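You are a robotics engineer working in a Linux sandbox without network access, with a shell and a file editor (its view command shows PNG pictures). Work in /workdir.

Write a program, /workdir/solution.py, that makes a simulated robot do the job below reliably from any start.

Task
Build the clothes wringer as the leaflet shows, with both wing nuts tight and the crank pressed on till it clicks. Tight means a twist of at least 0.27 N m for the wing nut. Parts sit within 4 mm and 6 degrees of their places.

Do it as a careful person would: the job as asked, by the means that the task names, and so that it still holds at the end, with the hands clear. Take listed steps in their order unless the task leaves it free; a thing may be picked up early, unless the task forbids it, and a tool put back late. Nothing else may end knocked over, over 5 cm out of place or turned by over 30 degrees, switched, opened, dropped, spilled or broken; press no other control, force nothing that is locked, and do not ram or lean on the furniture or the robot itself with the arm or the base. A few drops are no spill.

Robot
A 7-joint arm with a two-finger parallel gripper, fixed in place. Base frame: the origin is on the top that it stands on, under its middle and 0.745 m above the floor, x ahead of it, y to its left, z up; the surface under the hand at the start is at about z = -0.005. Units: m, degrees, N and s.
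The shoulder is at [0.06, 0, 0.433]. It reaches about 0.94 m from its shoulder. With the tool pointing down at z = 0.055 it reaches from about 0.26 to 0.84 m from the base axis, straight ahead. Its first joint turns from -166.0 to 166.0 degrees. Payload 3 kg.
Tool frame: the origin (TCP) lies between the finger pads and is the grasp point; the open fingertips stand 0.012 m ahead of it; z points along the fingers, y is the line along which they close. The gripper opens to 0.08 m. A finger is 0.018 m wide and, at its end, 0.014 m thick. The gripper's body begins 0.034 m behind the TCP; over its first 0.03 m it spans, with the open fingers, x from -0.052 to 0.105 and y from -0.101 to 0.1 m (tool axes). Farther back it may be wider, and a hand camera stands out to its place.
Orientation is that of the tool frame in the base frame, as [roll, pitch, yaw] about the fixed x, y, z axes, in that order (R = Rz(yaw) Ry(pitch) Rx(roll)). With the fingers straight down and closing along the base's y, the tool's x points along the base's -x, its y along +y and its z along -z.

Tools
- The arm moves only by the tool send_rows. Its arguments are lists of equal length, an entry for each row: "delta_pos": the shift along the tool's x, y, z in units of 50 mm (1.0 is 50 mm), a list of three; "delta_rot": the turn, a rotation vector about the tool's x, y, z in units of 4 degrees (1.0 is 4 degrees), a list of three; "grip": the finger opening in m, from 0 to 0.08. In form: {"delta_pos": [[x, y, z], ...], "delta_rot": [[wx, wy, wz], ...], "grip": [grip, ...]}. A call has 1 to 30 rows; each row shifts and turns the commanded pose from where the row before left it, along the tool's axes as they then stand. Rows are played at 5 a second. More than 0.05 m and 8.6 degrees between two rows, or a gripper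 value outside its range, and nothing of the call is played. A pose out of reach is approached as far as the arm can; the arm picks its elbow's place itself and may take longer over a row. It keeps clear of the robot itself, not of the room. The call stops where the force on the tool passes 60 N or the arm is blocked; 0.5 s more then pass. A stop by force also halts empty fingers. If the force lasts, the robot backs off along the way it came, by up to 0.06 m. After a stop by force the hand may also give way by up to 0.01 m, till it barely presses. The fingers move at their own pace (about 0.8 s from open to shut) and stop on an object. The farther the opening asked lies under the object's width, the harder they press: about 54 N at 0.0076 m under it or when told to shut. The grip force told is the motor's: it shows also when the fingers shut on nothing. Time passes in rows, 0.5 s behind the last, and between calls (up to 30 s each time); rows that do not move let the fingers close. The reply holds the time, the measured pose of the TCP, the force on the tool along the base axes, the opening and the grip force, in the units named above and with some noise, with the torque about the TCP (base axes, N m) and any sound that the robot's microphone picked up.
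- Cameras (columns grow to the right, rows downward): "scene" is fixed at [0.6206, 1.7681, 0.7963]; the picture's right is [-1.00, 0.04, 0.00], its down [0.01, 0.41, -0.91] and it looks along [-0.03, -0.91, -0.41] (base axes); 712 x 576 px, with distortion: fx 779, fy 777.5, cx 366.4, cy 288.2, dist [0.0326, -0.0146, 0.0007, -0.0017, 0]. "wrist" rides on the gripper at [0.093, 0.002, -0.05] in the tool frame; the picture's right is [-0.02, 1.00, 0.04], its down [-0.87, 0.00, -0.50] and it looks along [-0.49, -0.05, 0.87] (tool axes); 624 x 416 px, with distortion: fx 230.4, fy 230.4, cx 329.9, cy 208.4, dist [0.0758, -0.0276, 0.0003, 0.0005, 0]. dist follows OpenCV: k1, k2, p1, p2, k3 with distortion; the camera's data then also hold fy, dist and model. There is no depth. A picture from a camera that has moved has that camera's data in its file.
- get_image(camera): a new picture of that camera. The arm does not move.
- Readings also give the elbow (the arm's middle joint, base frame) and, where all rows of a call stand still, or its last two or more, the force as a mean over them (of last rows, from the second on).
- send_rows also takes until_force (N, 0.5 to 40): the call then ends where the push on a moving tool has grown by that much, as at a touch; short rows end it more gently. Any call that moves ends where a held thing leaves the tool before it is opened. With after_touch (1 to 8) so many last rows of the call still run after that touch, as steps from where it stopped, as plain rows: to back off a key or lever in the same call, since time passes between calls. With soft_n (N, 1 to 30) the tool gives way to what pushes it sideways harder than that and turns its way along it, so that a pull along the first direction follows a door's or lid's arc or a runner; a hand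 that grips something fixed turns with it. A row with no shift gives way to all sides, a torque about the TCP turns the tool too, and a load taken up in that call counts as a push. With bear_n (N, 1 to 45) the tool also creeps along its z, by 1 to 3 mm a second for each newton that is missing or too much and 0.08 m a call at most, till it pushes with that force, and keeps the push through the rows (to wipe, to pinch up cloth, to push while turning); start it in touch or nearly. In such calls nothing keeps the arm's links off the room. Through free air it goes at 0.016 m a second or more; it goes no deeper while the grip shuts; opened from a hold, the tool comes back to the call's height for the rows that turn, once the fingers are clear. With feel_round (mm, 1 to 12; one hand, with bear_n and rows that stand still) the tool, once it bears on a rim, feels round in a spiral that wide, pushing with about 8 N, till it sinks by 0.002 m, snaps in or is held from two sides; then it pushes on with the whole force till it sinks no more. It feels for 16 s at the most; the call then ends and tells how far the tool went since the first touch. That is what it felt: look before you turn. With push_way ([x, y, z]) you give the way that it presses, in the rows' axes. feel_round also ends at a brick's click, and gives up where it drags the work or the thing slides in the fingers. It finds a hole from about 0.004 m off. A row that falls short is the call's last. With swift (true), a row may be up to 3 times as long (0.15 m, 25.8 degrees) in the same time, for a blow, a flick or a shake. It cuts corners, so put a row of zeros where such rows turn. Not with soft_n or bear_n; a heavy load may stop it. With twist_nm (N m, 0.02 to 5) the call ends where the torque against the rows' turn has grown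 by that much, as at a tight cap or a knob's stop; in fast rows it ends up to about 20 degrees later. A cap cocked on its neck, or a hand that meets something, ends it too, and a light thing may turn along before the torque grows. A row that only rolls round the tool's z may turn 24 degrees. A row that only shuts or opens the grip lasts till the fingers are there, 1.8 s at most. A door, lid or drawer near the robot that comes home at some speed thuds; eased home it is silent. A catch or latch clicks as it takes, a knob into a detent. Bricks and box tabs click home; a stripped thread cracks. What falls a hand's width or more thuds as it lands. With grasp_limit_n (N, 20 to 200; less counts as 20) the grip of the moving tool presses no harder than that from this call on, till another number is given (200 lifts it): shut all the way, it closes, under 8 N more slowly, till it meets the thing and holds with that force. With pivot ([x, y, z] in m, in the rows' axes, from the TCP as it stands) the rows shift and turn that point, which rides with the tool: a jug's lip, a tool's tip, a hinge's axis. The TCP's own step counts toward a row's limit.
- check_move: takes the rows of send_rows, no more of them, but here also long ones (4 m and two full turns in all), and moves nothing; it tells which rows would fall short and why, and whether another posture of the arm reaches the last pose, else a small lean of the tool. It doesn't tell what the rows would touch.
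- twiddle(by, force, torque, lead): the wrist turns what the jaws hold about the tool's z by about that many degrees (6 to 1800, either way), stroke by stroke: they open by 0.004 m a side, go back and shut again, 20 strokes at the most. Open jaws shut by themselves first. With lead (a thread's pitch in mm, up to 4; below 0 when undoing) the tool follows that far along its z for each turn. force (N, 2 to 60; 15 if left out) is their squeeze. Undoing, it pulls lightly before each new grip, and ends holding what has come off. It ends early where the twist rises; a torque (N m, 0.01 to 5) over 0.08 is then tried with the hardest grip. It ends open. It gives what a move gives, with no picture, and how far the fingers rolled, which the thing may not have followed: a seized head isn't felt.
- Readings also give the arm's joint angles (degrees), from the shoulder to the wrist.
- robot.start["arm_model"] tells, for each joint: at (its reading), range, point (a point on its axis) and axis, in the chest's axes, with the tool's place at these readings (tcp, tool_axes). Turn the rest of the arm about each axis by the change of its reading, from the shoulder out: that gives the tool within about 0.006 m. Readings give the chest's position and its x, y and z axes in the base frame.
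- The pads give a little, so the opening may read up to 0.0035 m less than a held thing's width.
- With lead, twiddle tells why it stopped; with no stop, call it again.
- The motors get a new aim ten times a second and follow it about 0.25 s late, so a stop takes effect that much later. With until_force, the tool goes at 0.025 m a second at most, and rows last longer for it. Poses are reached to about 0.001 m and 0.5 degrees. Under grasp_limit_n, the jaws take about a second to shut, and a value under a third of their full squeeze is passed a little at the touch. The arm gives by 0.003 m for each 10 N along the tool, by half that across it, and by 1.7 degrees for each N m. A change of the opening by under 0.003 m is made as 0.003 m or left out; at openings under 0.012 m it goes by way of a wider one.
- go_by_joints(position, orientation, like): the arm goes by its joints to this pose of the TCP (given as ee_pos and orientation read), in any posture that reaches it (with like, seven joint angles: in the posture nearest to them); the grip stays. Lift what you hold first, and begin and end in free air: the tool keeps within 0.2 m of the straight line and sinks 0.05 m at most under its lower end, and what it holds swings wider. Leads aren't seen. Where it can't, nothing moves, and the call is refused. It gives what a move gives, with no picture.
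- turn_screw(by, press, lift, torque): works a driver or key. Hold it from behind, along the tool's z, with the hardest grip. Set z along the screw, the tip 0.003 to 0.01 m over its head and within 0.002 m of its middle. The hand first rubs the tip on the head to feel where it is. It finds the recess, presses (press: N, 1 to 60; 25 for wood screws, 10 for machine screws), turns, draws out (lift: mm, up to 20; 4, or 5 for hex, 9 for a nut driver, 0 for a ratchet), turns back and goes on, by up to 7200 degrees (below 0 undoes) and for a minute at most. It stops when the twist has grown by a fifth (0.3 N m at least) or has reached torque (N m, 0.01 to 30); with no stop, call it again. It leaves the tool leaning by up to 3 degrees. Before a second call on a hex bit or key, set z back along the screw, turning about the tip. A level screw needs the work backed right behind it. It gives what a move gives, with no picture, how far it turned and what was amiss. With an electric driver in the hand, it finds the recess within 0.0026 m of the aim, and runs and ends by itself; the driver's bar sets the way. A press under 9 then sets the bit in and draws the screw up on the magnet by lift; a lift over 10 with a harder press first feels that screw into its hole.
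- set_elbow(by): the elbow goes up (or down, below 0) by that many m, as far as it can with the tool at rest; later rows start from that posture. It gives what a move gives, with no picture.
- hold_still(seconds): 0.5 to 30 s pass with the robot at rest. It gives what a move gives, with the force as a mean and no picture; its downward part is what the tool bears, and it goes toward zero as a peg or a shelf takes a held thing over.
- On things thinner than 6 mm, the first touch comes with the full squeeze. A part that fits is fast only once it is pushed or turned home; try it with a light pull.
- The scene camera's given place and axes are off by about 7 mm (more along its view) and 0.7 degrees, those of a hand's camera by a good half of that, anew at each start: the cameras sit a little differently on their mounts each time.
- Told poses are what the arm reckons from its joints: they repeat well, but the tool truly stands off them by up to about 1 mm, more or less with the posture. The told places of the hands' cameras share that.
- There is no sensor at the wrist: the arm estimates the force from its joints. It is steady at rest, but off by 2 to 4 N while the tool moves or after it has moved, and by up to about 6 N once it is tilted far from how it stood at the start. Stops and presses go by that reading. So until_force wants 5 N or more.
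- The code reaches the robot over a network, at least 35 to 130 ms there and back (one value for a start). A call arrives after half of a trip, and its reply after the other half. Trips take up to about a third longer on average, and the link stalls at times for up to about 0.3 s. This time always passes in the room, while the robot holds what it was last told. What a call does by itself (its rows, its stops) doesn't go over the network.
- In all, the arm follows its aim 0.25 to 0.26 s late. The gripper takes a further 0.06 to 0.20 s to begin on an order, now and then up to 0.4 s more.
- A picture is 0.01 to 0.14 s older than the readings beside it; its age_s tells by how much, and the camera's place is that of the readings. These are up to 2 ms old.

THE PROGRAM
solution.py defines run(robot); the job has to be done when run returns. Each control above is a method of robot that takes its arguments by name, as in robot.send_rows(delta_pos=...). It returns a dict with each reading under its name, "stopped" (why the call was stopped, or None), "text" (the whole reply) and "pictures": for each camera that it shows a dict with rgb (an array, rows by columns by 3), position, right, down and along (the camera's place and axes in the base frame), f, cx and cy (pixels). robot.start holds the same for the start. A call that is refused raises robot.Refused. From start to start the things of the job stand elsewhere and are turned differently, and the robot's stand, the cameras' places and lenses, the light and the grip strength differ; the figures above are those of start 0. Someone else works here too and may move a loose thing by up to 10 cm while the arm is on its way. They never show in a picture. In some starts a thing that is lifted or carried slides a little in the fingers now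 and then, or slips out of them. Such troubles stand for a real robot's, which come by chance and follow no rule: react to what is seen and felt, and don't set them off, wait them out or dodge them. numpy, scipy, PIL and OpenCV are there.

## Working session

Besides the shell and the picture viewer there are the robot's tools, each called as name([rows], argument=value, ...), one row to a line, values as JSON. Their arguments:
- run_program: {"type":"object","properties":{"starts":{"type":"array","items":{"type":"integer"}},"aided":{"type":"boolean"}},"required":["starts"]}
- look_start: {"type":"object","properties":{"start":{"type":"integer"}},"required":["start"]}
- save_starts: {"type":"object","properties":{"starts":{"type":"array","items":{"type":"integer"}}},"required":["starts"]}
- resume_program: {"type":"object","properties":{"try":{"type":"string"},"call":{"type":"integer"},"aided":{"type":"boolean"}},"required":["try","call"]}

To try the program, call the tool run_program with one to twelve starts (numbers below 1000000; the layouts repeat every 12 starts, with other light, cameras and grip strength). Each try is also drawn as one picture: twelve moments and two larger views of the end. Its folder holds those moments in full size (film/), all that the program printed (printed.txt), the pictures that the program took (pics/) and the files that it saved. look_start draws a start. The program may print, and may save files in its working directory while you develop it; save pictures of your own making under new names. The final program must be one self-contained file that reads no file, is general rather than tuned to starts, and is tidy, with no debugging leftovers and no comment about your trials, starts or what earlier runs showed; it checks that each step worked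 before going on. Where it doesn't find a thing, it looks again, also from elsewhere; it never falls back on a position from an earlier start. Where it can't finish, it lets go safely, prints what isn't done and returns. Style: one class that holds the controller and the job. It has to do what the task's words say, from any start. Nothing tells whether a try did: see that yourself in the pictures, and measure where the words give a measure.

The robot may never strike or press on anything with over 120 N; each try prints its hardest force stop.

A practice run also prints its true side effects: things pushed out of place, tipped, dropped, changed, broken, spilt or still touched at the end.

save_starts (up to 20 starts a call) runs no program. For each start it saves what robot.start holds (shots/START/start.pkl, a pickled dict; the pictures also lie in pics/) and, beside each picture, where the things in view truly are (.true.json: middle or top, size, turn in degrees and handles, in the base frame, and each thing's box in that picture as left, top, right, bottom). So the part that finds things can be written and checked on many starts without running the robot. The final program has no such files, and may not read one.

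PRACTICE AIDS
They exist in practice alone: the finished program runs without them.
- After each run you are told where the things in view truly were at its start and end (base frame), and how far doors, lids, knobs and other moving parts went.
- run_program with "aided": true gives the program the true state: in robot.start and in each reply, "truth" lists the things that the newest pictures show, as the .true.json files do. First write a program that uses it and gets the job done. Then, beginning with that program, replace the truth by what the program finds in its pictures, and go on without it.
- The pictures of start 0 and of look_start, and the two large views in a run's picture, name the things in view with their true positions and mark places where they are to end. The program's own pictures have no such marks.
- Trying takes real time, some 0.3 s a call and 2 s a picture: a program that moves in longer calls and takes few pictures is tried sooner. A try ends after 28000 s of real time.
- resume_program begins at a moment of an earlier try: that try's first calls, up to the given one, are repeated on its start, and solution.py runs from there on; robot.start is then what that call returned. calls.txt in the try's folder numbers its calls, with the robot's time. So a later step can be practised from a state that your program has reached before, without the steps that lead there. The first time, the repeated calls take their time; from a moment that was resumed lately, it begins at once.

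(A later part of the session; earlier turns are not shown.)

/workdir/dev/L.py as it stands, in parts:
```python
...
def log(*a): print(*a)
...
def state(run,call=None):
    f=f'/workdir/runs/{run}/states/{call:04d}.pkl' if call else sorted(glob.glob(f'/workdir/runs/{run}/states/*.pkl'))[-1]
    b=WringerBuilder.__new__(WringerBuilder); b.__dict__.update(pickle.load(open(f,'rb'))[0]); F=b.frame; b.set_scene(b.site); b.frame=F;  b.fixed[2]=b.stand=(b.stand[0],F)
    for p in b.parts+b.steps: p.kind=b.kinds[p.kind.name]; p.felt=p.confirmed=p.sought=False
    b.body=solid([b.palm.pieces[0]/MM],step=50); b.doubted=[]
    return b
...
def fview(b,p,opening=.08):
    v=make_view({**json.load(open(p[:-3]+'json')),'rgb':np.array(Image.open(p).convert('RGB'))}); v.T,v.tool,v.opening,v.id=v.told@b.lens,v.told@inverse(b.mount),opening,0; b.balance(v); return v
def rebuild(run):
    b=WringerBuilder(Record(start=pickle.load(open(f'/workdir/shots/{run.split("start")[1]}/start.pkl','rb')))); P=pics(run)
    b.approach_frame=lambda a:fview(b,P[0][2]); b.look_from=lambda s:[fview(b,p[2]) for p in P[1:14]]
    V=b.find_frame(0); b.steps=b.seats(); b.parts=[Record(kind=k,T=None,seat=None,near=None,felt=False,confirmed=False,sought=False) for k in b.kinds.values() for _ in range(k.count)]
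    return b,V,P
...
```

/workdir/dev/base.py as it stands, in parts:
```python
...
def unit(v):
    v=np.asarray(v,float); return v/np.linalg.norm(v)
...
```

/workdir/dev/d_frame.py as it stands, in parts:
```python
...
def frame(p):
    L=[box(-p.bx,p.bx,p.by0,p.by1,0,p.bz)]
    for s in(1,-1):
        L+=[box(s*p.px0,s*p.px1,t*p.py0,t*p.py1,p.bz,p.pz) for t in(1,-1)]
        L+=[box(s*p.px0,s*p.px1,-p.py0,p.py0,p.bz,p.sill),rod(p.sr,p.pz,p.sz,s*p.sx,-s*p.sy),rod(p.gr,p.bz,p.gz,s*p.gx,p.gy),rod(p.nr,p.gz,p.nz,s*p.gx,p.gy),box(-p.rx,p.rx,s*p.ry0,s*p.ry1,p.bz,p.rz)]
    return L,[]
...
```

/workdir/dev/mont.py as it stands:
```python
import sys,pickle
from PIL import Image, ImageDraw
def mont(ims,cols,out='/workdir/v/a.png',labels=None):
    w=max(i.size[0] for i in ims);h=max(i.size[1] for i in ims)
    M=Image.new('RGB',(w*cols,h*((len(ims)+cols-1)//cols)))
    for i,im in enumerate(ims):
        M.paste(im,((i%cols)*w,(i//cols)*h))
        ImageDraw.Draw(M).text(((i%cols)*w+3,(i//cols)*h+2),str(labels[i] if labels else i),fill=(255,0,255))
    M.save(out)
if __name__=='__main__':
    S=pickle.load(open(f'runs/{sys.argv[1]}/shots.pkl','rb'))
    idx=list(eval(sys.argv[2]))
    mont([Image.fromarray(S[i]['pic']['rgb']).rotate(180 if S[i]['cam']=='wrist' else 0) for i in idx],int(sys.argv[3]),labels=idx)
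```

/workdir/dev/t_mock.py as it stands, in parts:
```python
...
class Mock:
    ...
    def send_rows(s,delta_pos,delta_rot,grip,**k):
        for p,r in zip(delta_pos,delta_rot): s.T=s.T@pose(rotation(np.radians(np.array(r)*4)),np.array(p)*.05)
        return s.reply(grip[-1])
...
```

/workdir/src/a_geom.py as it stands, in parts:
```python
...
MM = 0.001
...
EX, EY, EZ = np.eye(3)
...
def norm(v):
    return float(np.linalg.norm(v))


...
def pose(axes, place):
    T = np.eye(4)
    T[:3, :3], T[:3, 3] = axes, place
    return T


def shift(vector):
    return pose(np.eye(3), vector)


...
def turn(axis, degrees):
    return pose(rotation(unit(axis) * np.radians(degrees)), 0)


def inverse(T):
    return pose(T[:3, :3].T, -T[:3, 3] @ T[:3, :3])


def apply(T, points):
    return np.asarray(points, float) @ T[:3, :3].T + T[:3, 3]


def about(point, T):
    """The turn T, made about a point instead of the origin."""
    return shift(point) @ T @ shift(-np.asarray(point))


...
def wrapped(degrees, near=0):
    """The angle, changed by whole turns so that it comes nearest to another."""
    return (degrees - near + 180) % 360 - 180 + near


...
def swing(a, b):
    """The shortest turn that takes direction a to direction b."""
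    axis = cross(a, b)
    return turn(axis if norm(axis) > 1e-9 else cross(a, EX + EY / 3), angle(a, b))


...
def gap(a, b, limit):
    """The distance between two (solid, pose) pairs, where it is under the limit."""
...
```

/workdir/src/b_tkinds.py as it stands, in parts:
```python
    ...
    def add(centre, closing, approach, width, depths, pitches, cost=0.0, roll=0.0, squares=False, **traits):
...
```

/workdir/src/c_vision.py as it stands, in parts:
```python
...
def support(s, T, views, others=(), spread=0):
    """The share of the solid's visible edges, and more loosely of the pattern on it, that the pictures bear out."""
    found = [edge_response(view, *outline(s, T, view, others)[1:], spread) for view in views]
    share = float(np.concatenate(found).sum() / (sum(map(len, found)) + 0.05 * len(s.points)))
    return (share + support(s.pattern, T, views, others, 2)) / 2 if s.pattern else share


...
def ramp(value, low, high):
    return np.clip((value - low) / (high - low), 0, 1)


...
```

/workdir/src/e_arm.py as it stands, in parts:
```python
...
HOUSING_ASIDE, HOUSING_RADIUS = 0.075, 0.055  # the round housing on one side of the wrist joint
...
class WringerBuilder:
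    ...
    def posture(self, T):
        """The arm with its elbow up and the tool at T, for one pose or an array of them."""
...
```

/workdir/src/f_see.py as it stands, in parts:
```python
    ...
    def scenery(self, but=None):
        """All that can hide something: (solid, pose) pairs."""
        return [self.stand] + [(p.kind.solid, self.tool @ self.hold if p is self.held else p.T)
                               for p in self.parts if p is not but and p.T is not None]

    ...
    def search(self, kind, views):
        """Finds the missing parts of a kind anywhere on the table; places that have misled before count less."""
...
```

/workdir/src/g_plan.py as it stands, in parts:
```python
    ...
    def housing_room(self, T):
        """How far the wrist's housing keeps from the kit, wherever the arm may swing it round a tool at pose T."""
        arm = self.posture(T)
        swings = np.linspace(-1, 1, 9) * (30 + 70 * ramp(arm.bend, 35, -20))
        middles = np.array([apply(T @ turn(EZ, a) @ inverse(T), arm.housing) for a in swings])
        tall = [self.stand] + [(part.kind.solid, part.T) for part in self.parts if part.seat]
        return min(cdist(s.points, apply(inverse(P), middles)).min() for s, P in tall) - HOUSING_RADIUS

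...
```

```bash
cd /workdir && cmp solution.py bak/solution_070.py && echo final-in-place; cat dev/L.py; cat runs/070_start428/pics/343_wrist.json; echo; grep -m3 "  play" runs/065_start416/log.txt; grep -m3 "^frame\|^plan\|CHECK" runs/065_start416/log.txt; ls runs/065_start416/states; nproc; python - <<'E'
import pickle,glob
print(pickle.load(open(glob.glob('shots/*/start.pkl')[0],'rb'))['arm_model'])
E
ls -d runs/*/log.txt | wc -l; ls -d runs/*/log.txt | cut -c6-8 | uniq -c | tail -20
```

```text
final-in-place
import sys,pickle,glob,json,time,os
sys.path.insert(0,'/workdir/dev')
from mont import mont, Image
for _f in sorted(glob.glob('/workdir/src/*.py')): exec(compile(open(_f).read(),_f,'exec')) if not os.path.basename(_f)[0] in 'efghijk' else None
exec(compile(''.join(open(_f).read() for _f in sorted(glob.glob('/workdir/src/[e-k]_*.py'))),'cls','exec'))
np.set_printoptions(precision=2,suppress=True,linewidth=220)
def log(*a): print(*a)
def shot(run,n):
    d=pickle.load(open(f'/workdir/runs/{run}/shots/{n:03d}.pkl','rb')); p=d['pic']; p['rgb']=cv2.imdecode(p['rgb'],1)
    v=make_view(p); v.tool=v.told@inverse(d['mount']); v.T=v.told@d['lens']; v.opening=d['opening']; v.mount=d['mount']; v.id=n; v.q=d['q']; v.lens=d['lens']
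    return v
def shots(run): return [shot(run,i+1) for i in range(len(glob.glob(f'/workdir/runs/{run}/shots/*.pkl')))]
def truth(k):
    return json.load(open(glob.glob(f'/workdir/shots/{k}/pics/*scene.true.json')[0]))
def overlay(v,items,zoom=1,centre=None,rad=None,size=300,colour=(255,0,255),gamma=.8,occl=True):
    if centre is None:
        h,w=v.rgb.shape[:2]; M=np.array([[-zoom,0,(w-1)*zoom],[0,-zoom,(h-1)*zoom]],float); sz=(int(w*zoom),int(h*zoom))
    else:
        uv=project(v,centre); r=rad*v.f/max(.02,(centre-v.T[:3,3])@v.T[:3,2]); z=size/(2*r); M=np.array([[-z,0,size/2+uv[0]*z],[0,-z,size/2+uv[1]*z]]); sz=(size,size)
    im=cv2.warpAffine(v.rgb,M,sz,flags=cv2.INTER_CUBIC); im=(255*(im/255.)**gamma).astype(np.uint8)
    for i,(s,T) in enumerate(items):
        _,px,n=outline(s,T,v,[o for j,o in enumerate(items) if j!=i] if occl else ())
        for p,q in zip(px@M[:,:2].T+M[:,2],n):
            t=np.array([-q[1],q[0]])*1.0; cv2.line(im,tuple(((p-t)*16).astype(int)),tuple(((p+t)*16).astype(int)),colour,1,cv2.LINE_AA,4)
    return Image.fromarray(im)
def load7(k):
    V=shots(f'007_start{k}'); F,sc,lens=pickle.load(open('/workdir/dev/cal007.pkl','rb'))[k]
    for v in V: v.T=v.told@lens; v.lens=lens
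    return V,F,sc
K7=[0,1,3,4,5,6,7,8,9,10,11]

def ortho(V,F,z,x0=-560,x1=560,y0=-300,y1=260,res=1.25,ticks=True):
    X,Y=np.meshgrid(np.arange(x0,x1,res),np.arange(y1,y0,-res)); P=apply(F,np.stack([X,Y,np.full_like(X,z)],-1)*MM); A=[]
    for v in V:
        px=project(v,P); a=sample(v.rgb,px).astype(np.float32); d=P-v.T[:3,3]; a[~in_sight(v,px)|(np.linalg.norm(d,axis=-1)>-2*d[...,2])]=np.nan; A.append(a)
    A=np.sort(np.array(A),0); n=(~np.isnan(A)).sum(0); im=np.nan_to_num(np.take_along_axis(A,(np.maximum(n-1,0)//2)[None],0)[0]).astype(np.uint8).copy()
    if ticks:
      for x in range(-500,600,100):
        for y in range(-300,500,100): cv2.drawMarker(im,(int((x-x0)/res),int((y1-y)/res)),(255,0,0),0,6)
    return Image.fromarray(im)
def fitdims(build,P,free,inst,sigmas=(3,2,1.5,1,.7,.6,.6),posew=.3,step=2):
    for sg in sigmas:
        pc,ho=build(Record(**P)); c0=np.vstack(pc+[h for h,_ in ho]); D=[]
        for k in free:
            a,b=build(Record(**{**P,k:P[k]+.01})); D.append((np.vstack(a+[h for h,_ in b])-c0)/.01*MM)
        n=len(free)+6*len(inst); Js=[];Pl=[];Tr=[]
        for i,o in enumerate(inst):
            s=o.s=solid(pc,ho,step=step,scale=o.scale); f,g,sh=s.src; o.mid=apply(o.T,s.middle)
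            for v in o.views:
                seen=outline(s,o.T,v,getattr(o,'others',()))
                if not len(seen[0]): continue
                idx=v.index[v.kept]; e=edge_terms(v,*seen,sg); J=np.zeros((len(idx),n))
                for k,d in enumerate(D): J[:,k]=(((d[f]*(1-sh)+d[g]*sh)[idx]@o.T[:3,:3].T*o.scale)*e.gain).sum(1)
                b=len(free)+6*i; J[:,b:b+3]=e.gain*MM; J[:,b+3:b+6]=np.cross(e.points-o.mid,e.gain)*.01
                Js.append(J);Pl.append(e.place);Tr.append(e.trust)
        J=np.vstack(Js);Pl=np.vstack(Pl);Tr=np.vstack(Tr);x=np.zeros(n)
        reg=np.ones(n)*posew; reg[:len(free)]=max(1,20*(sg-1)**2)
        for it in range(6):
            w,r=match_steps(Pl,Tr,J@x,sg); x=np.linalg.solve((J.T*w)@J+np.diag(reg),J.T@(w*r))
        for k,name in enumerate(free): P[name]=P[name]+float(x[k])
        for i,o in enumerate(inst):
            b=len(free)+6*i; o.T=shift(x[b:b+3]*MM)@about(o.mid,pose(rotation(x[b+3:b+6]*.01),0))@o.T
    print('w',w.mean().round(3),'rms',np.sqrt((w*(r-J@x)**2).sum()/w.sum()).round(3),{k:round(P[k],2) for k in free})
    for o in inst: o.s=solid(*build(Record(**P)),step=step,scale=o.scale)
    return P

NM={'drip pan':'pan','top bar':'bar','feed shelf':'shelf','bearing fork':'fork','pressure block':'block','cloth guide':'guide'}
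def nm(t): return NM.get(t['name'],t['name'].split()[-1] if 'roller' not in t['name'] else t['name'])
def builder7(k):
    V,F,sc=load7(k); b=WringerBuilder(Record(start=pickle.load(open(f'/workdir/runs/007_start{k}/info.pkl','rb'))['start'])); b.scale,b.lens=sc,V[0].lens; b.set_scene(F); b.steps=b.seats()
    for v in V: b.balance(v)
    return b,V
def why(b,T,opening,things):
    a=b.posture(T); r=[]
    if not np.isfinite(b.strain(T)): r.append(f'arm(b{a.bend:.0f},s{a.spare/MM:.0f})')
    names=['table','board','frame','rests','robot','back']+[next(p.kind.name for p in b.parts if p.T is t[1]) for t in things[6:]]
    for n,piece,least in zip('PFF',b.hand(T,opening),(2.5,.4,.4)):
        for m,t in zip(names,things):
            g=gap(piece,t,.005)/MM
            if g<least: r.append(f'{n}:{m}{g:.1f}')
    return ','.join(r[:3]) or 'OK'
def whypick(b,p,most=10):
    R=[]
    for g in p.kind.grasps:
        for T in lookalikes(p.kind,p.T):
            H=T@g.G; l=angle(H[:3,2],-EZ)
            if l<60 and (abs(H[2,1])<.3 or p.kind.name in('bar','block','crank')): R.append(f'w{g.width/MM:.0f}l{l*np.sign(H[2,0]):.0f} '+why(b,H,g.width+.006,b.obstacles(p)))
    print(p.kind.name,apply(inverse(b.frame),p.T[:3,3])/MM,'down',-p.T[2,:3],' | '.join(sorted(R,key=len)[:most]))
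def state(run,call=None):
    f=f'/workdir/runs/{run}/states/{call:04d}.pkl' if call else sorted(glob.glob(f'/workdir/runs/{run}/states/*.pkl'))[-1]
    b=WringerBuilder.__new__(WringerBuilder); b.__dict__.update(pickle.load(open(f,'rb'))[0]); F=b.frame; b.set_scene(b.site); b.frame=F;  b.fixed[2]=b.stand=(b.stand[0],F)
    for p in b.parts+b.steps: p.kind=b.kinds[p.kind.name]; p.felt=p.confirmed=p.sought=False
    b.body=solid([b.palm.pieces[0]/MM],step=50); b.doubted=[]
    return b
def meta(run,n): return pickle.load(open(f'/workdir/runs/{run}/shots/{n:03d}.pkl','rb'))
def at_shot(run,n,b=None):
    b=b or state(run); d=meta(run,n); b.frame=d['frame']; b.fixed[2]=b.stand=(b.stand[0],b.frame); b.tool=b.aim=d['tool']; b.opening=b.grip=d['opening']; b.hold=d['hold']; b.held=None; b.mirages=[]; b.shunned=[]; b.doubted=[]; b.joints=d["q"]
    for p,(nme,T,st) in zip(b.parts,d['parts']): p.T=T; p.seat=st or None; p.near=None
    if d['held']: b.held=b.parts[d['heldi']] if 'heldi' in d else [p for p in b.parts if p.kind.name==d['held'] and not p.seat][0]
    return b
def views(b,run,ids):
    V=[shot(run,i) for i in ids]
    for v in V: v.T=v.told@b.lens; b.balance(v)
    return V
def first(run): return state(run,int(sorted(os.listdir(f'/workdir/runs/{run}/states'))[0][:4]))
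def nsurvey(run): return open(f'/workdir/runs/{run}/log.txt').read().split('== CHECK')[0].count('  shot')
exec('def describe'+open('/workdir/dev/devlib.py').read().split('def describe')[1].split('def show')[0])
def pics(run):
    """(call, time, picture) of a final-build run"""
    C=[l.split() for l in open(f'/workdir/runs/{run}/calls.txt') if 'get_image' in l]
    P=sorted(glob.glob(f'/workdir/runs/{run}/pics/*wrist.png'),key=lambda f:int(f.split('/')[-1].split('_')[0]))[1:]
    return [(int(c[0]),float(c[1]),p) for c,p in zip(C,P)]
def fview(b,p,opening=.08):
    v=make_view({**json.load(open(p[:-3]+'json')),'rgb':np.array(Image.open(p).convert('RGB'))}); v.T,v.tool,v.opening,v.id=v.told@b.lens,v.told@inverse(b.mount),opening,0; b.balance(v); return v
def rebuild(run):
    b=WringerBuilder(Record(start=pickle.load(open(f'/workdir/shots/{run.split("start")[1]}/start.pkl','rb')))); P=pics(run)
    b.approach_frame=lambda a:fview(b,P[0][2]); b.look_from=lambda s:[fview(b,p[2]) for p in P[1:14]]
    V=b.find_frame(0); b.steps=b.seats(); b.parts=[Record(kind=k,T=None,seat=None,near=None,felt=False,confirmed=False,sought=False) for k in b.kinds.values() for _ in range(k.count)]
    return b,V,P
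def true_error(*a): return ''
def show(*a): pass
{"position": [0.4337, 0.2473, 0.0683], "right": [-0.8223, -0.5675, -0.0408], "down": [-0.3574, 0.4594, 0.8132], "along": [-0.4427, 0.6833, -0.5806], "f": 200.1, "cx": 314.4, "cy": 210.8, "fy": 199.6, "dist": [0.0674, -0.0198, 0.0002, 0.0001, 0], "model": "radial", "age_s": 0.017}
  play 16  at [0.5 0.1 0.3] err [0.  0.6 0.2] 0.25 [1.2, -0.1, 1.4] open 0.0799 q [11.0, 1.0, 9.0, 143.0, -16.0, 40.0, 115.0] 
  play 14  at [-109.7   -9.7  219.3] err [-0.4  0.1 -0.7] 0.26 [1.7, 2.5, 0.9] open 0.0799 q [-9.0, 28.0, 9.0, 109.0, 8.0, 65.0, 24.0] 
  play 8  at [-289.8  -60.2  199.8] err [ 0.   0.3 -0.2] 0.37 [-0.8, 2.4, 1.6] open 0.0799 q [-8.0, 44.0, 2.0, 87.0, -1.0, 49.0, 24.0] 
frame [532.6  97.5   4. ] 0.9825 [ 0.7  5.  -0.6] 0.5765
== CHECK 0 call 28 real 533 cpu 94 sim 46.5
plan pan moves 1 cost 6.4 at [ -51.4 -188.9   -2.4] up [ 0. -0.  1.] l8 h5 > l8 h180 drop 0 w53 G[16.6  0.  21.2] 
0028.pkl
0049.pkl
0068.pkl
0099.pkl
0136.pkl
0155.pkl
0173.pkl
0193.pkl
0229.pkl
0248.pkl
0268.pkl
0287.pkl
0307.pkl
0431.pkl
0575.pkl
0598.pkl
0617.pkl
0635.pkl
0671.pkl
2
{'at': [66.84, -5.49, 23.8, 146.84, 3.56, 38.17, 87.7], 'range': [[-164.0, 164.0], [-99.0, 99.0], [-164.0, 164.0], [6.0, 174.0], [-164.0, 164.0], [-33.0, 179.0], [-209.0, 119.0]], 'point': [[0.06, 0.0, 0.0], [0.06, 0.0, 0.0], [0.0481, -0.0278, 0.3146], [0.0471, 0.0544, 0.3218], [0.0539, 0.3567, 0.0712], [0.0539, 0.3567, 0.0712], [0.0574, 0.4448, -0.0357]], 'axis': [[0.0, 0.0, 1.0], [-0.9194, 0.3933, 0.0], [-0.0376, -0.0879, 0.9954], [-0.9992, -0.0094, -0.0386], [0.0245, 0.6185, -0.7854], [-0.9992, 0.0394, -0.0001], [0.0002, 0.0012, -1.0]], 'slides': [False, False, False, False, False, False, False], 'tcp': [0.0574, 0.4449, -0.1357], 'tool_axes': [[-1.0, -0.0007, -0.0002], [-0.0007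, 1.0, 0.0012], [0.0002, 0.0012, -1.0]]}
211
      1 040
      1 041
     12 042
      1 043
     12 044
     12 047
     12 048
     12 049
     12 051
     12 052
      1 053
      1 054
      1 055
     12 056
      1 057
     12 065
      1 067
      1 068
      1 069
      1 x/l
```

```bash
cd /workdir && cat runs/04[2-9]*/log.txt runs/05[1-6]*/log.txt runs/065*/log.txt | grep "^  play" | sed 's/.* q \[[^]]*\] *//' | sed 's/[0-9.]\+/N/g' | cut -c1-110 | sort | uniq -c | sort -rn | head -12
cat > /tmp/fk.py <<'E'
exec(open('/workdir/dev/L.py').read())
import re
M=pickle.load(open(glob.glob('/workdir/shots/*/start.pkl')[0],'rb'))['arm_model']
def fk(q):
    T=np.eye(4); out=[]
    for p,a,at,x in zip(M['point'],M['axis'],M['at'],q):
        out.append((apply(T,np.array(p)),T[:3,:3]@a)); T=T@about(np.array(p),turn(unit(np.array(a)),x-at))
    return out,T@pose(np.array(M['tool_axes']).T,M['tcp'])
if __name__=='__main__':
  rows=[]
  for f in sorted(glob.glob('/workdir/runs/0[56][1256]_*/log.txt')):
    run=f.split('/')[-2]
    try: b=state(run)
    except Exception as e: continue
    step=-1; plan=''; parts=b.parts
    for n,l in enumerate(open(f)):
        if l.startswith('== CHECK'):
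            step=int(l.split()[2]); b.parts=[Record(kind=s.kind,T=s.T,seat=s) for s in b.steps[:step]]
            tall=np.vstack([apply(T,s.points) for s,T in [b.stand]+[(p.kind.solid,p.T) for p in b.parts]]); tall=tall[tall[:,2]>.08]
        if l.startswith('plan'): plan=l.strip()
        if l.startswith('  play') and step>=0:
            q=json.loads(re.search(r' q (\[.*?\])',l)[1]); at=np.array(re.search(r' at \[(.*?)\]',l)[1].split(),float)
            J,T=fk(q); d=apply(b.frame,at*MM)-T[:3,3]; T[:3,3]+=d
            h=J[5][0]+d+J[5][1]*HOUSING_ASIDE; real=np.linalg.norm(tall-h,axis=1).min()-HOUSING_RADIUS
            a=b.posture(T); u,v=[apply(inverse(T),p)[:2] for p in (a.housing,h)]
            sw=wrapped(np.degrees(np.arctan2(v[1],v[0])-np.arctan2(u[1],u[0])))
            pred=b.housing_room(T) if real<.04 else np.nan
            rows.append((run,n,step,real/MM,pred/MM,sw,a.bend,a.aside,at,q,plan,l.split('err')[1].split('open')[0],T))
  pickle.dump(rows,open('/tmp/rows.pkl','wb'))
  print(len(rows),len({r[0] for r in rows}))
  seen=set()
  for r in sorted(rows,key=lambda r:r[3]):
    if (r[0],r[2]) not in seen and len(seen)<22:
        seen.add((r[0],r[2])); print(r[0],r[1],'step',r[2],'real %.0f pred %.0f swing %.0f bend %.0f aside %.2f'%r[3:8],r[8].round(),r[9],r[11])
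  sw=np.array([r[5] for r in rows]); be=np.array([r[6] for r in rows])
  for lo in range(-30,100,15):
    m=(be>=lo)&(be<lo+15)
    if m.any(): print(lo,m.sum(),np.percentile(sw[m],[0,1,10,50,90,99,100]).round(),'model',30+70*ramp(lo+7.5,35,-20))
E
time python /tmp/fk.py
```

```text
  51364 
   1175 stopped in row N: the force on the tool changed by as much as was asked; the commanded pose now lies on the ro
    154 stopped in row N: the torque grew by the amount asked; the commanded pose is now the measured one
    117 stopped in row N: the held thing left the tool; the commanded pose is now the measured one
     39 left the tool
      3 stopped in row N: the force on the tool passed its limit at N N (the readings are from after the stop); the co
      2 stopped in row N: the arm was blocked; the commanded pose is now the measured one
      2 stopped in row N: the arm was blocked (hand on something outside); the commanded pose is now the measured one
26806 49
052_start313 918 step 16 real 5 pred -8 swing -109 bend -18 aside 0.00 [ 200. -234.   49.] [16.0, 57.0, 5.0, 92.0, -120.0, -2.0, -72.0]  [1.5 1.6 1.8] 0.51 [-2.6, 2.2, -1.0] 
052_start314 116 step 0 real 11 pred 10 swing -32 bend 15 aside -0.01 [  10. -127.   24.] [-20.0, 53.0, 22.0, 112.0, -48.0, 24.0, -83.0]  [-0.1  0.1  0. ] 0.16 [0.3, -0.7, 0.7] 
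051_start304 72 step 0 real 14 pred 14 swing 32 bend 9 aside 0.00 [-33.   0.  32.] [47.0, 45.0, -12.0, 126.0, 42.0, 13.0, 32.0]  [-0.7  1.2  0. ] 0.21 [-2.5, 0.5, 2.9] 
051_start150 839 step 13 real 15 pred 10 swing -27 bend 17 aside 0.02 [   7. -183.   12.] [10.0, 56.0, 20.0, 105.0, -40.0, 24.0, -95.0]  [ 0.  -0.6  0. ] 0.14 [1.5, 0.3, 0.5] 
052_start150 706 step 13 real 17 pred 14 swing -28 bend 19 aside 0.03 [   7. -184.   13.] [8.0, 57.0, 22.0, 105.0, -42.0, 25.0, -94.0]  [ 1.  -0.6  6.7] 0.82 [1.4, 0.4, 2.1] 
051_start305 71 step 0 real 20 pred 20 swing 29 bend 12 aside 0.00 [-31.  -0.  30.] [24.0, 47.0, -16.0, 120.0, 41.0, 18.0, 25.0]  [ 0.1 -0.8  0.5] 0.26 [0.2, -2.0, 0.1] 
065_start421 72 step 0 real 23 pred 22 swing 9 bend 15 aside -0.00 [-30.  -0.  30.] [4.0, 46.0, -4.0, 120.0, 11.0, 15.0, 40.0]  [-0.1  0.4 -0.5] 0.24 [-0.8, 0.9, 1.9] 
051_start310 496 step 12 real 24 pred 16 swing -56 bend 4 aside 0.00 [162. -73.  12.] [-22.0, 62.0, 43.0, 124.0, -87.0, 37.0, -153.0]  [0.6 0.8 0.6] 0.06 [-1.3, -1.1, 0.6] 
051_start308 84 step 0 real 24 pred 23 swing -30 bend 19 aside -0.24 [ -34. -187.   26.] [8.0, 59.0, 10.0, 93.0, -49.0, 29.0, -78.0]  [ 0.6 -0.5  1. ] 0.2 [0.2, -0.6, 1.5] 
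065_start421 808 step 13 real 25 pred 20 swing -19 bend 31 aside -0.12 [ -51. -141.   13.] [-4.0, 62.0, 13.0, 86.0, -32.0, 37.0, -59.0]  [ 0.3 -0.2 -0.9] 0.15 [0.4, 0.2, 2.1] 
051_start301 166 step 3 real 27 pred 12 swing -8 bend 36 aside -0.11 [-263.  -80.   27.] [-13.0, 74.0, 6.0, 60.0, -19.0, 39.0, -39.0]  [0.7 0.8 0.9] 0.4 [0.1, 1.0, 1.1] 
065_start423 667 step 9 real 28 pred 29 swing -36 bend 15 aside 0.01 [  57. -162.   40.] [1.0, 51.0, 26.0, 116.0, -52.0, 25.0, -130.0]  [0.2 0.1 5.9] 0.1 [-5.7, -0.9, 16.7] 
052_start313 70 step 0 real 28 pred 22 swing -1 bend 14 aside -0.01 [-30.  -0.  32.] [-2.0, 45.0, 0.0, 120.0, -2.0, 15.0, 49.0]  [-0.3  1.3  1.4] 0.32 [-1.1, 1.2, -0.5] 
051_start310 207 step 4 real 29 pred 31 swing -35 bend 35 aside -0.10 [-195.  -70.   25.] [-44.0, 79.0, 55.0, 88.0, -77.0, 64.0, -6.0]  [ 0.3 -0.4 -0.2] 0.32 [-1.7, -1.1, 0.4] 
056_start313 72 step 0 real 29 pred 19 swing -3 bend 13 aside -0.00 [-31.  -0.  29.] [-2.0, 45.0, 1.0, 120.0, -4.0, 14.0, 51.0]  [ 0.3  0.6 -0.7] 0.43 [-0.9, 1.5, -1.6] 
056_start324 798 step 13 real 29 pred 26 swing -20 bend 26 aside 0.00 [ -17. -181.   13.] [-2.0, 60.0, 18.0, 95.0, -32.0, 30.0, 14.0]  [ 0.   0.6 -0.5] 0.25 [-2.0, 0.4, 0.0] 
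065_start418 477 step 12 real 29 pred 17 swing -51 bend 3 aside 0.00 [161. -72.  13.] [-3.0, 50.0, 25.0, 126.0, -71.0, 20.0, -157.0]  [ 0.2  0.1 -0.6] 0.27 [-1.1, 0.8, 2.7] 
052_start312 72 step 0 real 33 pred 33 swing 27 bend 11 aside 0.12 [-16.   0.  30.] [15.0, 41.0, -3.0, 130.0, 37.0, 15.0, 32.0]  [ 0.4 -0.6 -2.6] 0.5 [0.4, -0.6, 1.5] 
065_start419 1025 step 14 real 33 pred 22 swing -40 bend 12 aside -0.70 [  75. -149.   14.] [23.0, 65.0, 28.0, 93.0, -92.0, 66.0, -34.0]  [0.7 0.4 0. ] 0.0 [-0.4, 4.5, 1.8] 
052_start311 56 step 0 real 33 pred 34 swing -26 bend 28 aside -0.11 [ -34. -191.   21.] [9.0, 69.0, 27.0, 79.0, -52.0, 39.0, -102.0]  [-0.1  0.3 -0.5] 0.15 [1.2, -0.9, 2.4] 
056_start324 1169 step 17 real 33 pred 32 swing -27 bend 44 aside -0.03 [  80. -108.   16.] [-11.0, 63.0, 36.0, 100.0, -46.0, 56.0, -167.0]  [-0.4 -0.9  0.6] 0.29 [-2.8, 0.4, -1.1] 
052_start312 1087 step 17 real 34 pred 33 swing -30 bend 42 aside -0.06 [ 112. -101.   21.] [-10.0, 61.0, 38.0, 104.0, -50.0, 56.0, -159.0]  [-0.6 -0.5  0.6] 0.27 [1.0, -0.7, 0.2] 
-30 79 [-109. -109.  -73.  -16.    8.   19.   19.] model 100.0
-15 406 [-72. -70. -49. -13.  25.  58.  60.] model 84.0909090909091
0 2886 [-59. -54. -46. -21.  23.  47.  57.] model 65.0
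15 14209 [-53. -45. -30.  -6.  18.  38.  47.] model 45.90909090909091
30 4893 [-51. -38. -24.  -5.  17.  30.  40.] model 30.0
45 2449 [-40. -33. -22.  -6.  12.  28.  35.] model 30.0
60 1291 [-38. -28. -20.  -8.   8.  19.  27.] model 30.0
75 593 [-25. -22. -15.  -5.   5.  11.  18.] model 30.0
real	0m41.833s
user	0m46.594s
sys	0m0.851s
```

save_starts(starts=[428])

```text
shots/428: start.pkl, pics/000_scene.true.json, pics/000_wrist.true.json
```

```bash
cd /workdir && cat > /tmp/r428.py <<'E'
exec(open('/workdir/dev/L.py').read())
b,V,P=rebuild('070_start428')
b.parts=[Record(kind=s.kind,T=s.T,seat=s) for s in b.steps[:12]]
tall=np.vstack([apply(T,s.points) for s,T in [b.stand]+[(p.kind.solid,p.T) for p in b.parts]])
out={}
for c,t,p in P:
    if 255<c<340:
        v=fview(b,p); T=v.tool; out[c]=T; a=b.posture(T); Fi=inverse(b.frame)
        wrist=(b.wrist, shift(a.wrist) @ swing(EZ, a.axis))
        cl=[np.linalg.norm(tall-apply(T@turn(EZ,s)@inverse(T),a.housing),axis=1).min()/MM-55 for s in range(-90,91,30)]
        print(c,'tcp',(apply(Fi,T[:3,3])/MM).round(),'z',T[:3,2]@b.frame[:3,:3],'wrist',(apply(Fi,a.wrist)/MM).round(),'hous',(apply(Fi,a.housing)/MM).round(),'bend %.0f aside %.2f roll %.0f spare %.2f room %.0f'%(a.bend,a.aside,a.roll,a.spare,b.housing_room(T)/MM),np.round(cl),'palm',round(min(gap((b.palm,T),th,.06) for th in b.scenery())/MM),'bar support',round(support(b.parts[9].kind.solid,b.parts[9].T,[v],b.scenery(b.parts[9])),2))
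b.robot=None; del b.approach_frame,b.look_from
pickle.dump((b.frame,b.scale,b.lens,out),open('/tmp/r428.pkl','wb'))
E
time python /tmp/r428.py
```

```text
frame [532.46  97.58   4.04] 0.982046270534422 [ 2.8  -3.34  9.14] 0.5737425793139532
261 tcp [103. -20. 192.] z [-0.01  0.   -1.  ] wrist [128.  65. 399.] hous [200.  44. 398.] bend 23 aside -0.01 roll -60 spare 0.34 room 205 [190. 201. 205. 206. 206. 206. 205.] palm 60 bar support 0.48
263 tcp [ 369. -154.   65.] z [-0.01  0.   -1.  ] wrist [349. -68. 272.] hous [422. -50. 271.] bend 23 aside -0.01 roll 63 spare 0.19 room 194 [153. 173. 220. 274. 320. 351. 362.] palm 60 bar support 0.0
265 tcp [374. -94.  41.] z [ 0.  0. -1.] wrist [350. -10. 248.] hous [422.  10. 249.] bend 14 aside 0.00 roll 65 spare 0.23 room 164 [127. 159. 210. 265. 309. 333. 337.] palm 60 bar support 0.0
275 tcp [-101.   19.  188.] z [ 0.01  0.   -1.  ] wrist [-47.  87. 395.] hous [ 12.  40. 395.] bend 28 aside 0.00 roll -84 spare 0.28 room 176 [201. 201. 192. 178. 176. 184. 195.] palm 57 bar support 0.41
281 tcp [-101.   21.  193.] z [ 0. -0. -1.] wrist [-46.  89. 400.] hous [ 12.  42. 400.] bend 28 aside 0.00 roll -84 spare 0.29 room 181 [206. 206. 197. 183. 181. 188. 199.] palm 60 bar support 0.45
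283 tcp [340. -50.  68.] z [ 0. -0. -1.] wrist [319.  36. 275.] hous [392.  53. 275.] bend 10 aside 0.00 roll -21 spare 0.29 room 147 [119. 149. 198. 248. 288. 306. 302.] palm 60 bar support 0.0
285 tcp [280. -39.  45.] z [ 0.34 -0.07 -0.94] wrist [227.  61. 240.] hous [296.  47. 266.] bend -2 aside 0.34 roll -45 spare 0.31 room 44 [ 22.  72. 120. 159. 183. 181. 164.] palm 15 bar support 0.0
287 tcp [340. -48.  69.] z [ 0. -0. -1.] wrist [319.  38. 276.] hous [392.  55. 276.] bend 10 aside 0.00 roll -21 spare 0.29 room 147 [119. 150. 199. 249. 288. 305. 301.] palm 60 bar support 0.0
289 tcp [281. -36.  46.] z [ 0.33 -0.1  -0.94] wrist [230.  71. 238.] hous [300.  57. 263.] bend -5 aside 0.33 roll -45 spare 0.32 room 42 [ 27.  77. 125. 162. 185. 183. 163.] palm 16 bar support 0.0
296 tcp [286. -37.  87.] z [ 0. -0. -1.] wrist [274.  51. 294.] hous [349.  60. 294.] bend 9 aside 0.00 roll -28 spare 0.32 room 131 [106. 135. 178. 220. 252. 263. 255.] palm 44 bar support 0.0
298 tcp [286. -38.  87.] z [ 0. -0. -1.] wrist [275.  49. 294.] hous [349.  59. 294.] bend 10 aside 0.00 roll 52 spare 0.32 room 133 [106. 135. 178. 220. 253. 264. 256.] palm 60 bar support 0.0
300 tcp [285. -37.  87.] z [ 0.  0. -1.] wrist [274.  50. 294.] hous [348.  59. 294.] bend 10 aside 0.00 roll 132 spare 0.32 room 132 [105. 135. 177. 220. 252. 263. 255.] palm 60 bar support 0.0
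302 tcp [340. -48.  69.] z [-0. -0. -1.] wrist [319.  39. 276.] hous [392.  56. 276.] bend 10 aside -0.00 roll -21 spare 0.29 room 147 [120. 150. 199. 249. 288. 306. 302.] palm 60 bar support 0.0
304 tcp [280. -36.  46.] z [ 0.33 -0.08 -0.94] wrist [229.  68. 239.] hous [298.  54. 265.] bend -3 aside 0.33 roll -46 spare 0.31 room 44 [ 26.  76. 124. 162. 185. 182. 164.] palm 16 bar support 0.0
313 tcp [277. -83.  33.] z [-0.69  0.39 -0.6 ] wrist [413. -94. 212.] hous [467. -59. 173.] bend 53 aside -0.52 roll -2 spare 0.13 room 263 [226. 236. 263. 296. 319. 334. 332.] palm 60 bar support 0.0
318 tcp [285. -20.  75.] z [ 0.01 -0.   -1.  ] wrist [273.  68. 282.] hous [348.  77. 283.] bend 6 aside 0.01 roll -118 spare 0.33 room 121 [ 97. 130. 175. 216. 246. 257. 246.] palm 53 bar support 0.0
320 tcp [276. -79.  52.] z [ 0.01 -0.   -1.  ] wrist [267.   9. 258.] hous [341.  16. 259.] bend 11 aside 0.01 roll -120 spare 0.27 room 98 [ 66.  99. 146. 194. 229. 245. 244.] palm 48 bar support 0.0
328 tcp [101. -21. 193.] z [ 0. -0. -1.] wrist [124.  64. 400.] hous [196.  43. 400.] bend 23 aside 0.01 roll -61 spare 0.34 room 205 [190. 201. 205. 206. 206. 206. 206.] palm 60 bar support 0.05
334 tcp [102. -21. 208.] z [-0.  0. -1.] wrist [126.  63. 415.] hous [198.  42. 415.] bend 26 aside -0.00 roll -61 spare 0.34 room 219 [204. 215. 219. 219. 220. 220. 220.] palm 60 bar support 0.1
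real	0m3.699s
user	0m5.659s
sys	0m0.148s
```

```bash
cd /workdir && cat > /tmp/fk2.py <<'E'
__name__='x'
exec(open('/tmp/fk.py').read())
rows=[]
for f in sorted(glob.glob('/workdir/runs/0[56][1256]_*/log.txt')+glob.glob('/workdir/runs/04[89]_*/log.txt')):
    run=f.split('/')[-2]
    try: b=state(run)
    except Exception as e: continue
    step=-1; plan=''
    for n,l in enumerate(open(f)):
        if l.startswith('== CHECK'):
            step=int(l.split()[2]); b.parts=[Record(kind=s.kind,T=s.T,seat=s) for s in b.steps[:step]]
            tall=np.vstack([apply(T,s.points) for s,T in [b.stand]+[(p.kind.solid,p.T) for p in b.parts]]); tall=tall[tall[:,2]>.08]
        if l.startswith('plan'): plan=l.strip()
        if l.startswith('  play') and step>=0:
            q=json.loads(re.search(r' q (\[.*?\])',l)[1]); at=np.array(re.search(r' at \[(.*?)\]',l)[1].split(),float)
            J,T=fk(q); d=apply(b.frame,at*MM)-T[:3,3]; T[:3,3]+=d
            h=J[5][0]+d; real=np.linalg.norm(tall-h,axis=1).min()-HOUSING_RADIUS
            a=b.posture(T); u,v=[apply(inverse(T),p)[:2] for p in (a.wrist,h)]
            sw=wrapped(np.degrees(np.arctan2(v[1],v[0])-np.arctan2(u[1],u[0])))
            pred=old=np.nan
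            if real<.11:
                sws=np.linspace(-1,1,9)*(30+70*ramp(a.bend,35,-20))
                pred,old=[cdist(tall,[apply(T@turn(EZ,s)@inverse(T),p) for s in sws]).min()-HOUSING_RADIUS for p in (a.wrist,a.housing)]
            rows.append((run,n,step,real/MM,pred/MM,old/MM,sw,a.bend,a.aside,at,q,plan,l.split('err')[1].split('open')[0],T))
pickle.dump(rows,open('/tmp/rows2.pkl','wb'))
print(len(rows),len({r[0] for r in rows}))
for key,lim in ((3,22),(4,20)):
  seen=set(); print('---')
  for r in sorted((r for r in rows if r[key]<lim),key=lambda r:r[key]):
    if (r[0],r[2]) not in seen and len(seen)<30:
        seen.add((r[0],r[2])); print(r[0],r[1],'step',r[2],'real %.0f pred %.0f old %.0f swing %.0f bend %.0f aside %.2f'%r[3:9],r[9].round(),r[12])
E
(python /tmp/fk2.py > /tmp/fk2.out 2>&1 &) ; cat > solution.py <<'E'
def run(robot):
    print(robot.start["text"])
    r = robot.get_image(camera="scene")
    t = r["truth"]; t = t["things"] if isinstance(t, dict) else t
    for x in t:
        if x["name"] in ("top bar", "steel washer"):
            print(x["name"], x.get("centre"), x.get("tilt"))
    r = robot.send_rows(delta_pos=[[0, 0, -0.2]] * 8, delta_rot=[[0, 0, 0]] * 8, grip=[0.05] * 8)
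    print(r["joint angles"], r["elbow"], sorted(r))
    r = robot.set_elbow(by=0.2)
    print(r["text"])
E
```

```text
(no output)
```

resume_program(try="070_start428", call=292, aided=true)

```text
start 428: the program ran to its end; ended at 571 s after 3 calls; force stops 0; side effects: none; picture: runs/074_start428/film.png
truly, at the start (base frame, m): drip pan middle [0.71, 0.178, 0.014], turned 134.0 degrees; drive roller middle [0.755, -0.067, 0.026], turned 130.0 degrees; top roller middle [0.699, -0.015, 0.026], turned 130.0 degrees; top bar middle [0.901, -0.091, 0.022], turned 25.0 degrees; feed shelf middle [0.587, 0.323, 0.015], turned 129.0 degrees; bearing fork middle [0.284, 0.328, 0.033], turned -8.0 degrees; pressure block middle [0.322, 0.22, 0.015], turned -176.0 degrees; coil spring middle [0.327, 0.418, 0.014], turned -29.0 degrees; cloth guide middle [0.567, 0.42, 0.005], turned 69.0 degrees; steel washer middle [0.364, 0.445, 0.012], turned 130.0 degrees; bearing fork middle [0.383, 0.259, 0.033], turned 106.0 degrees; pressure block middle [0.444, 0.339, 0.015], turned 156.0 degrees; coil spring middle [0.266, 0.469, 0.004], turned 166.0 degrees; cloth guide middle [0.432, 0.444, 0.015], turned -35.0 degrees; steel washer middle [0.417, 0.493, 0.012], turned -40.0 degrees; wringer crank middle [0.506, 0.298, 0.035], turned 130.0 degrees
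truly, at the end (base frame, m): drip pan middle [0.534, 0.098, 0.025], turned 130.0 degrees; drive roller middle [0.526, 0.105, 0.061], turned 40.0 degrees; top roller middle [0.533, 0.098, 0.098], turned -140.0 degrees; top bar middle [0.534, 0.097, 0.154], turned 130.0 degrees; feed shelf middle [0.587, 0.323, 0.015], turned 129.0 degrees; bearing fork middle [0.468, 0.175, 0.074], turned 130.0 degrees; pressure block middle [0.598, 0.02, 0.116], turned 130.0 degrees; coil spring middle [0.598, 0.021, 0.129], turned -30.0 degrees; cloth guide middle [0.567, 0.42, 0.005], turned 69.0 degrees; steel washer middle [0.58, 0.015, 0.161], turned -156.0 degrees; bearing fork middle [0.598, 0.019, 0.074], turned -50.0 degrees; pressure block middle [0.468, 0.175, 0.116], turned 130.0 degrees; coil spring middle [0.468, 0.175, 0.129], turned 139.0 degrees; cloth guide middle [0.432, 0.444, 0.015], turned -35.0 degrees; steel washer middle [0.483, 0.189, 0.153], turned -135.0 degrees; wringer crank middle [0.506, 0.298, 0.035], turned 130.0 degrees
time: 565.8
ee_pos: [0.3736, 0.3434, 0.0351]
orientation: [-178.1, 20.2, -60.7]
ft_force: [2.4, -3.0, -3.5]
moment: [0.36, 0.21, -0.05]
opening: 0.0495
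grip_force: 0.2
joint angles: [-16.9, 64.0, 41.1, 128.4, -84.8, 17.0, -27.2]
elbow: [0.3741, -0.0389, 0.5161]
joints allow a turn about the tool's z of: [270.0, -180.0]
the wrist leant on something, up to 67 N
chest position: [0.0001, -0.0001, 0.4331]
chest axes: [[1.0, 0.0, 0.0], [0.0, 1.0, 0.0], [0.0, 0.0, 1.0]]
hardest press of base, trunk or arm so far: 66 N
stops so far: 1
stopped in row 3: the arm was blocked (hand on something outside); the commanded pose is now the measured one
top bar [0.534, 0.097, 0.154] 0
steel washer [0.58, 0.015, 0.161] 61
steel washer [0.483, 0.189, 0.153] 0
[-29.0, 54.4, 51.3, 138.3, -72.2, 20.9, -37.8] [0.3418, -0.0831, 0.5751] ['chest axes', 'chest position', 'ee_pos', 'elbow', 'ft_force', 'grip_force', 'hardest press of base, trunk or arm so far', 'joint angles', "joints allow a turn about the tool's z of", 'moment', 'opening', 'orientation', 'pictures', 'stopped', 'stops so far', 'text', 'time', 'truth']
time: 571.0
ee_pos: [0.3848, 0.318, 0.1103]
orientation: [-178.1, 20.2, -60.7]
ft_force: [1.6, -3.3, -2.8]
moment: [0.22, 0.19, 0.01]
opening: 0.0495
grip_force: 0.0
joint angles: [11.9, 30.7, 30.6, 142.6, 41.7, 6.9, -122.1]
elbow: [0.269, 0.087, 0.6688]
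out of reach, approached as far as the arm can: row 1
chest position: [0.0001, -0.0001, 0.4331]
chest axes: [[1.0, 0.0001, 0.0], [-0.0001, 1.0, 0.0], [0.0, 0.0, 1.0]]
hardest press of base, trunk or arm so far: 66 N
stops so far: 1
```

```bash
cd /workdir && cp bak/solution_070.py solution.py; cat /tmp/fk2.out
```

```text
33547 61
---
049_start211 818 step 13 real -3 pred -31 old 15 swing -33 bend 7 aside 0.34 [ 243. -116.   14.]  [ 0.2 -0.4  0.3] 0.18 [-0.8, 0.9, -0.2] 
051_start310 496 step 12 real -1 pred -1 old 16 swing -56 bend 4 aside 0.00 [162. -73.  12.]  [0.6 0.8 0.6] 0.06 [-1.3, -1.1, 0.6] 
065_start418 477 step 12 real 1 pred 1 old 17 swing -51 bend 3 aside 0.00 [161. -72.  13.]  [ 0.2  0.1 -0.6] 0.27 [-1.1, 0.8, 2.7] 
049_start211 1137 step 17 real 2 pred -12 old 27 swing -25 bend 21 aside 0.65 [ 261. -153.   64.]  [ 1.1 -0.4  2.3] 0.39 [-2.5, 0.0, -1.2] 
056_start328 1263 step 17 real 4 pred -7 old 20 swing -32 bend 13 aside 0.21 [ 268. -107.   16.]  [ 1.1 -0.2 -0.3] 0.3 [-1.2, -0.5, 1.3] 
051_start301 904 step 16 real 10 pred 9 old -18 swing -49 bend -20 aside 0.01 [ 201. -230.    7.]  [0.5 0.2 0.3] 0.4 [-0.5, 0.5, 0.6] 
052_start316 1143 step 17 real 13 pred -4 old 24 swing -26 bend 14 aside 0.21 [ 270. -107.   17.]  [-0.4  0.2  0.3] 0.48 [-1.0, 0.4, 2.5] 
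052_start322 654 step 12 real 19 pred 1 old 19 swing -22 bend 5 aside 0.00 [162. -72.  13.]  [0.  0.1 0. ] 0.39 [-0.3, 0.0, -0.3] 
052_start307 1238 step 17 real 21 pred -21 old 13 swing -3 bend 21 aside 0.65 [ 260. -153.   48.]  [-0.2 -1.   0.9] 0.31 [2.8, -0.4, 1.5] 
049_start202 462 step 12 real 22 pred 0 old 17 swing -19 bend 4 aside 0.00 [162. -73.  12.]  [0.1 0.3 0. ] 0.24 [-1.5, 1.5, 1.6] 
---
049_start211 817 step 13 real -2 pred -32 old 14 swing -33 bend 6 aside 0.34 [ 243. -116.   14.]  [ 0.2 -0.6  0.3] 0.19 [-1.7, -0.1, 2.8] 
056_start324 597 step 12 real 94 pred -28 old 34 swing 8 bend -13 aside 0.68 [348. -22.  51.]  [-0.7 -0.5 -0.4] 0.14 [-5.1, -0.9, 1.1] 
049_start204 554 step 12 real 94 pred -28 old 35 swing 9 bend -13 aside 0.68 [348. -22.  51.]  [-1.  -0.4 -0.2] 0.41 [-0.7, -2.5, 0.4] 
049_start91 1138 step 17 real 47 pred -23 old 10 swing 14 bend 20 aside 0.65 [ 261. -152.   47.]  [-0.3 -0.5 -0.2] 0.27 [1.1, -0.1, 1.8] 
065_start413 798 step 13 real 30 pred -22 old 49 swing -22 bend 14 aside 0.33 [268. -57.  15.]  [ 0.1 -0.3  0.1] 0.36 [1.5, 0.8, 0.5] 
065_start416 571 step 12 real 45 pred -22 old 21 swing -26 bend -8 aside 0.34 [281. -36.  15.]  [-0.4 -0.7  7. ] 0.14 [1.4, -0.9, 2.0] 
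056_start329 686 step 13 real 28 pred -22 old 46 swing -27 bend 11 aside 0.32 [270. -57.  14.]  [-0.1 -0.1 -0.1] 0.0 [-1.0, -1.2, -0.6] 
049_start84 527 step 12 real 103 pred -22 old 37 swing 53 bend -13 aside 0.69 [348. -24.  16.]  [0.4 0.6 0.5] 0.36 [-2.3, 0.8, 1.1] 
052_start307 1238 step 17 real 21 pred -21 old 13 swing -3 bend 21 aside 0.65 [ 260. -153.   48.]  [-0.2 -1.   0.9] 0.31 [2.8, -0.4, 1.5] 
056_start331 1190 step 17 real 62 pred -21 old 13 swing 23 bend 20 aside 0.65 [ 261. -153.   47.]  [0.5 0.5 0.1] 0.42 [2.2, -1.8, 1.8] 
056_start332 667 step 12 real 36 pred -21 old 21 swing -32 bend -7 aside 0.33 [281. -35.  15.]  [-0.3  0.   0.1] 0.21 [-2.2, 2.4, -0.1] 
051_start308 580 step 12 real 46 pred -20 old 22 swing -24 bend -6 aside 0.33 [281. -37.  15.]  [1.  0.5 5.7] 0.62 [0.9, 0.6, 1.7] 
052_start320 477 step 12 real 69 pred -19 old 23 swing -8 bend -5 aside 0.33 [281. -37.  14.]  [1.  0.6 6.2] 0.29 [1.0, -1.5, 0.1] 
051_start305 644 step 13 real 26 pred -17 old 56 swing -23 bend 18 aside 0.31 [270. -61.  16.]  [-1.1 -0.5  6.8] 0.79 [0.5, -0.2, 1.3] 
049_start211 1137 step 17 real 2 pred -12 old 27 swing -25 bend 21 aside 0.65 [ 261. -153.   64.]  [ 1.1 -0.4  2.3] 0.39 [-2.5, 0.0, -1.2] 
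051_start309 1189 step 17 real 64 pred -12 old 29 swing 8 bend 14 aside 0.21 [ 264. -103.   17.]  [0.6 0.6 0.1] 0.56 [-0.4, 0.9, 1.4] 
052_start309 1092 step 17 real 58 pred -11 old 30 swing 4 bend 15 aside 0.21 [ 263. -104.   16.]  [ 0.2 -0.7  0.3] 0.37 [0.8, 0.3, 2.6] 
065_start417 1074 step 17 real 26 pred -9 old 31 swing -19 bend 15 aside 0.20 [ 263. -105.   17.]  [ 0.2 -0.2  0.7] 0.37 [-0.1, -0.3, 1.2] 
056_start328 1263 step 17 real 4 pred -7 old 20 swing -32 bend 13 aside 0.21 [ 268. -107.   16.]  [ 1.1 -0.2 -0.3] 0.3 [-1.2, -0.5, 1.3] 
065_start420 746 step 13 real 74 pred -6 old 35 swing 1 bend -3 aside -0.00 [216.  -6.  12.]  [ 1.2 -0.5  0.1] 0.03 [1.7, -1.0, 1.6] 
052_start312 745 step 13 real 93 pred -5 old 37 swing 19 bend -2 aside -0.01 [216.  -5.  12.]  [ 0.4 -0.2  0.1] 0.18 [1.0, -1.4, 1.8] 
051_start304 1011 step 17 real 35 pred -5 old 24 swing -11 bend 14 aside 0.21 [ 268. -106.   19.]  [ 0.6 -0.6  0.4] 0.23 [-0.2, -1.3, 2.0] 
065_start412 1066 step 17 real 60 pred -5 old 24 swing 7 bend 15 aside 0.21 [ 268. -107.   16.]  [0.3 0.5 0.4] 0.23 [0.8, 0.0, 0.5] 
056_start331 178 step 2 real 82 pred -4 old 38 swing 41 bend 15 aside 0.35 [ -21. -173.   14.]  [0.2 0.4 0.3] 0.21 [0.2, -1.0, -1.7] 
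049_start211 188 step 2 real 57 pred -4 old 31 swing 20 bend 12 aside 0.33 [ -21. -172.   16.]  [ 0.   0.1 -0.1] 0.0 [-0.1, 1.0, -1.4] 
052_start316 1143 step 17 real 13 pred -4 old 24 swing -26 bend 14 aside 0.21 [ 270. -107.   17.]  [-0.4  0.2  0.3] 0.48 [-1.0, 0.4, 2.5] 
051_start307 170 step 2 real 60 pred -4 old 36 swing -4 bend 14 aside 0.34 [ -21. -173.   16.]  [-0.4 -0.7  2. ] 0.17 [0.2, 2.6, 3.9] 
049_start204 744 step 13 real 41 pred -3 old 40 swing -29 bend -0 aside -0.01 [217.  -6.  14.]  [ 0.7  0.3 -0.3] 0.49 [0.1, -1.2, 0.0] 
056_start324 791 step 13 real 43 pred -3 old 39 swing -28 bend -2 aside -0.01 [216.  -6.  15.]  [0.5 0.1 0.2] 0.25 [-1.5, 0.0, 0.6] 
049_start91 173 step 2 real 74 pred -2 old 35 swing 35 bend 14 aside 0.33 [ -20. -173.   16.]  [0.4 0.1 0.6] 0.14 [-0.4, -0.2, 1.1] 
```

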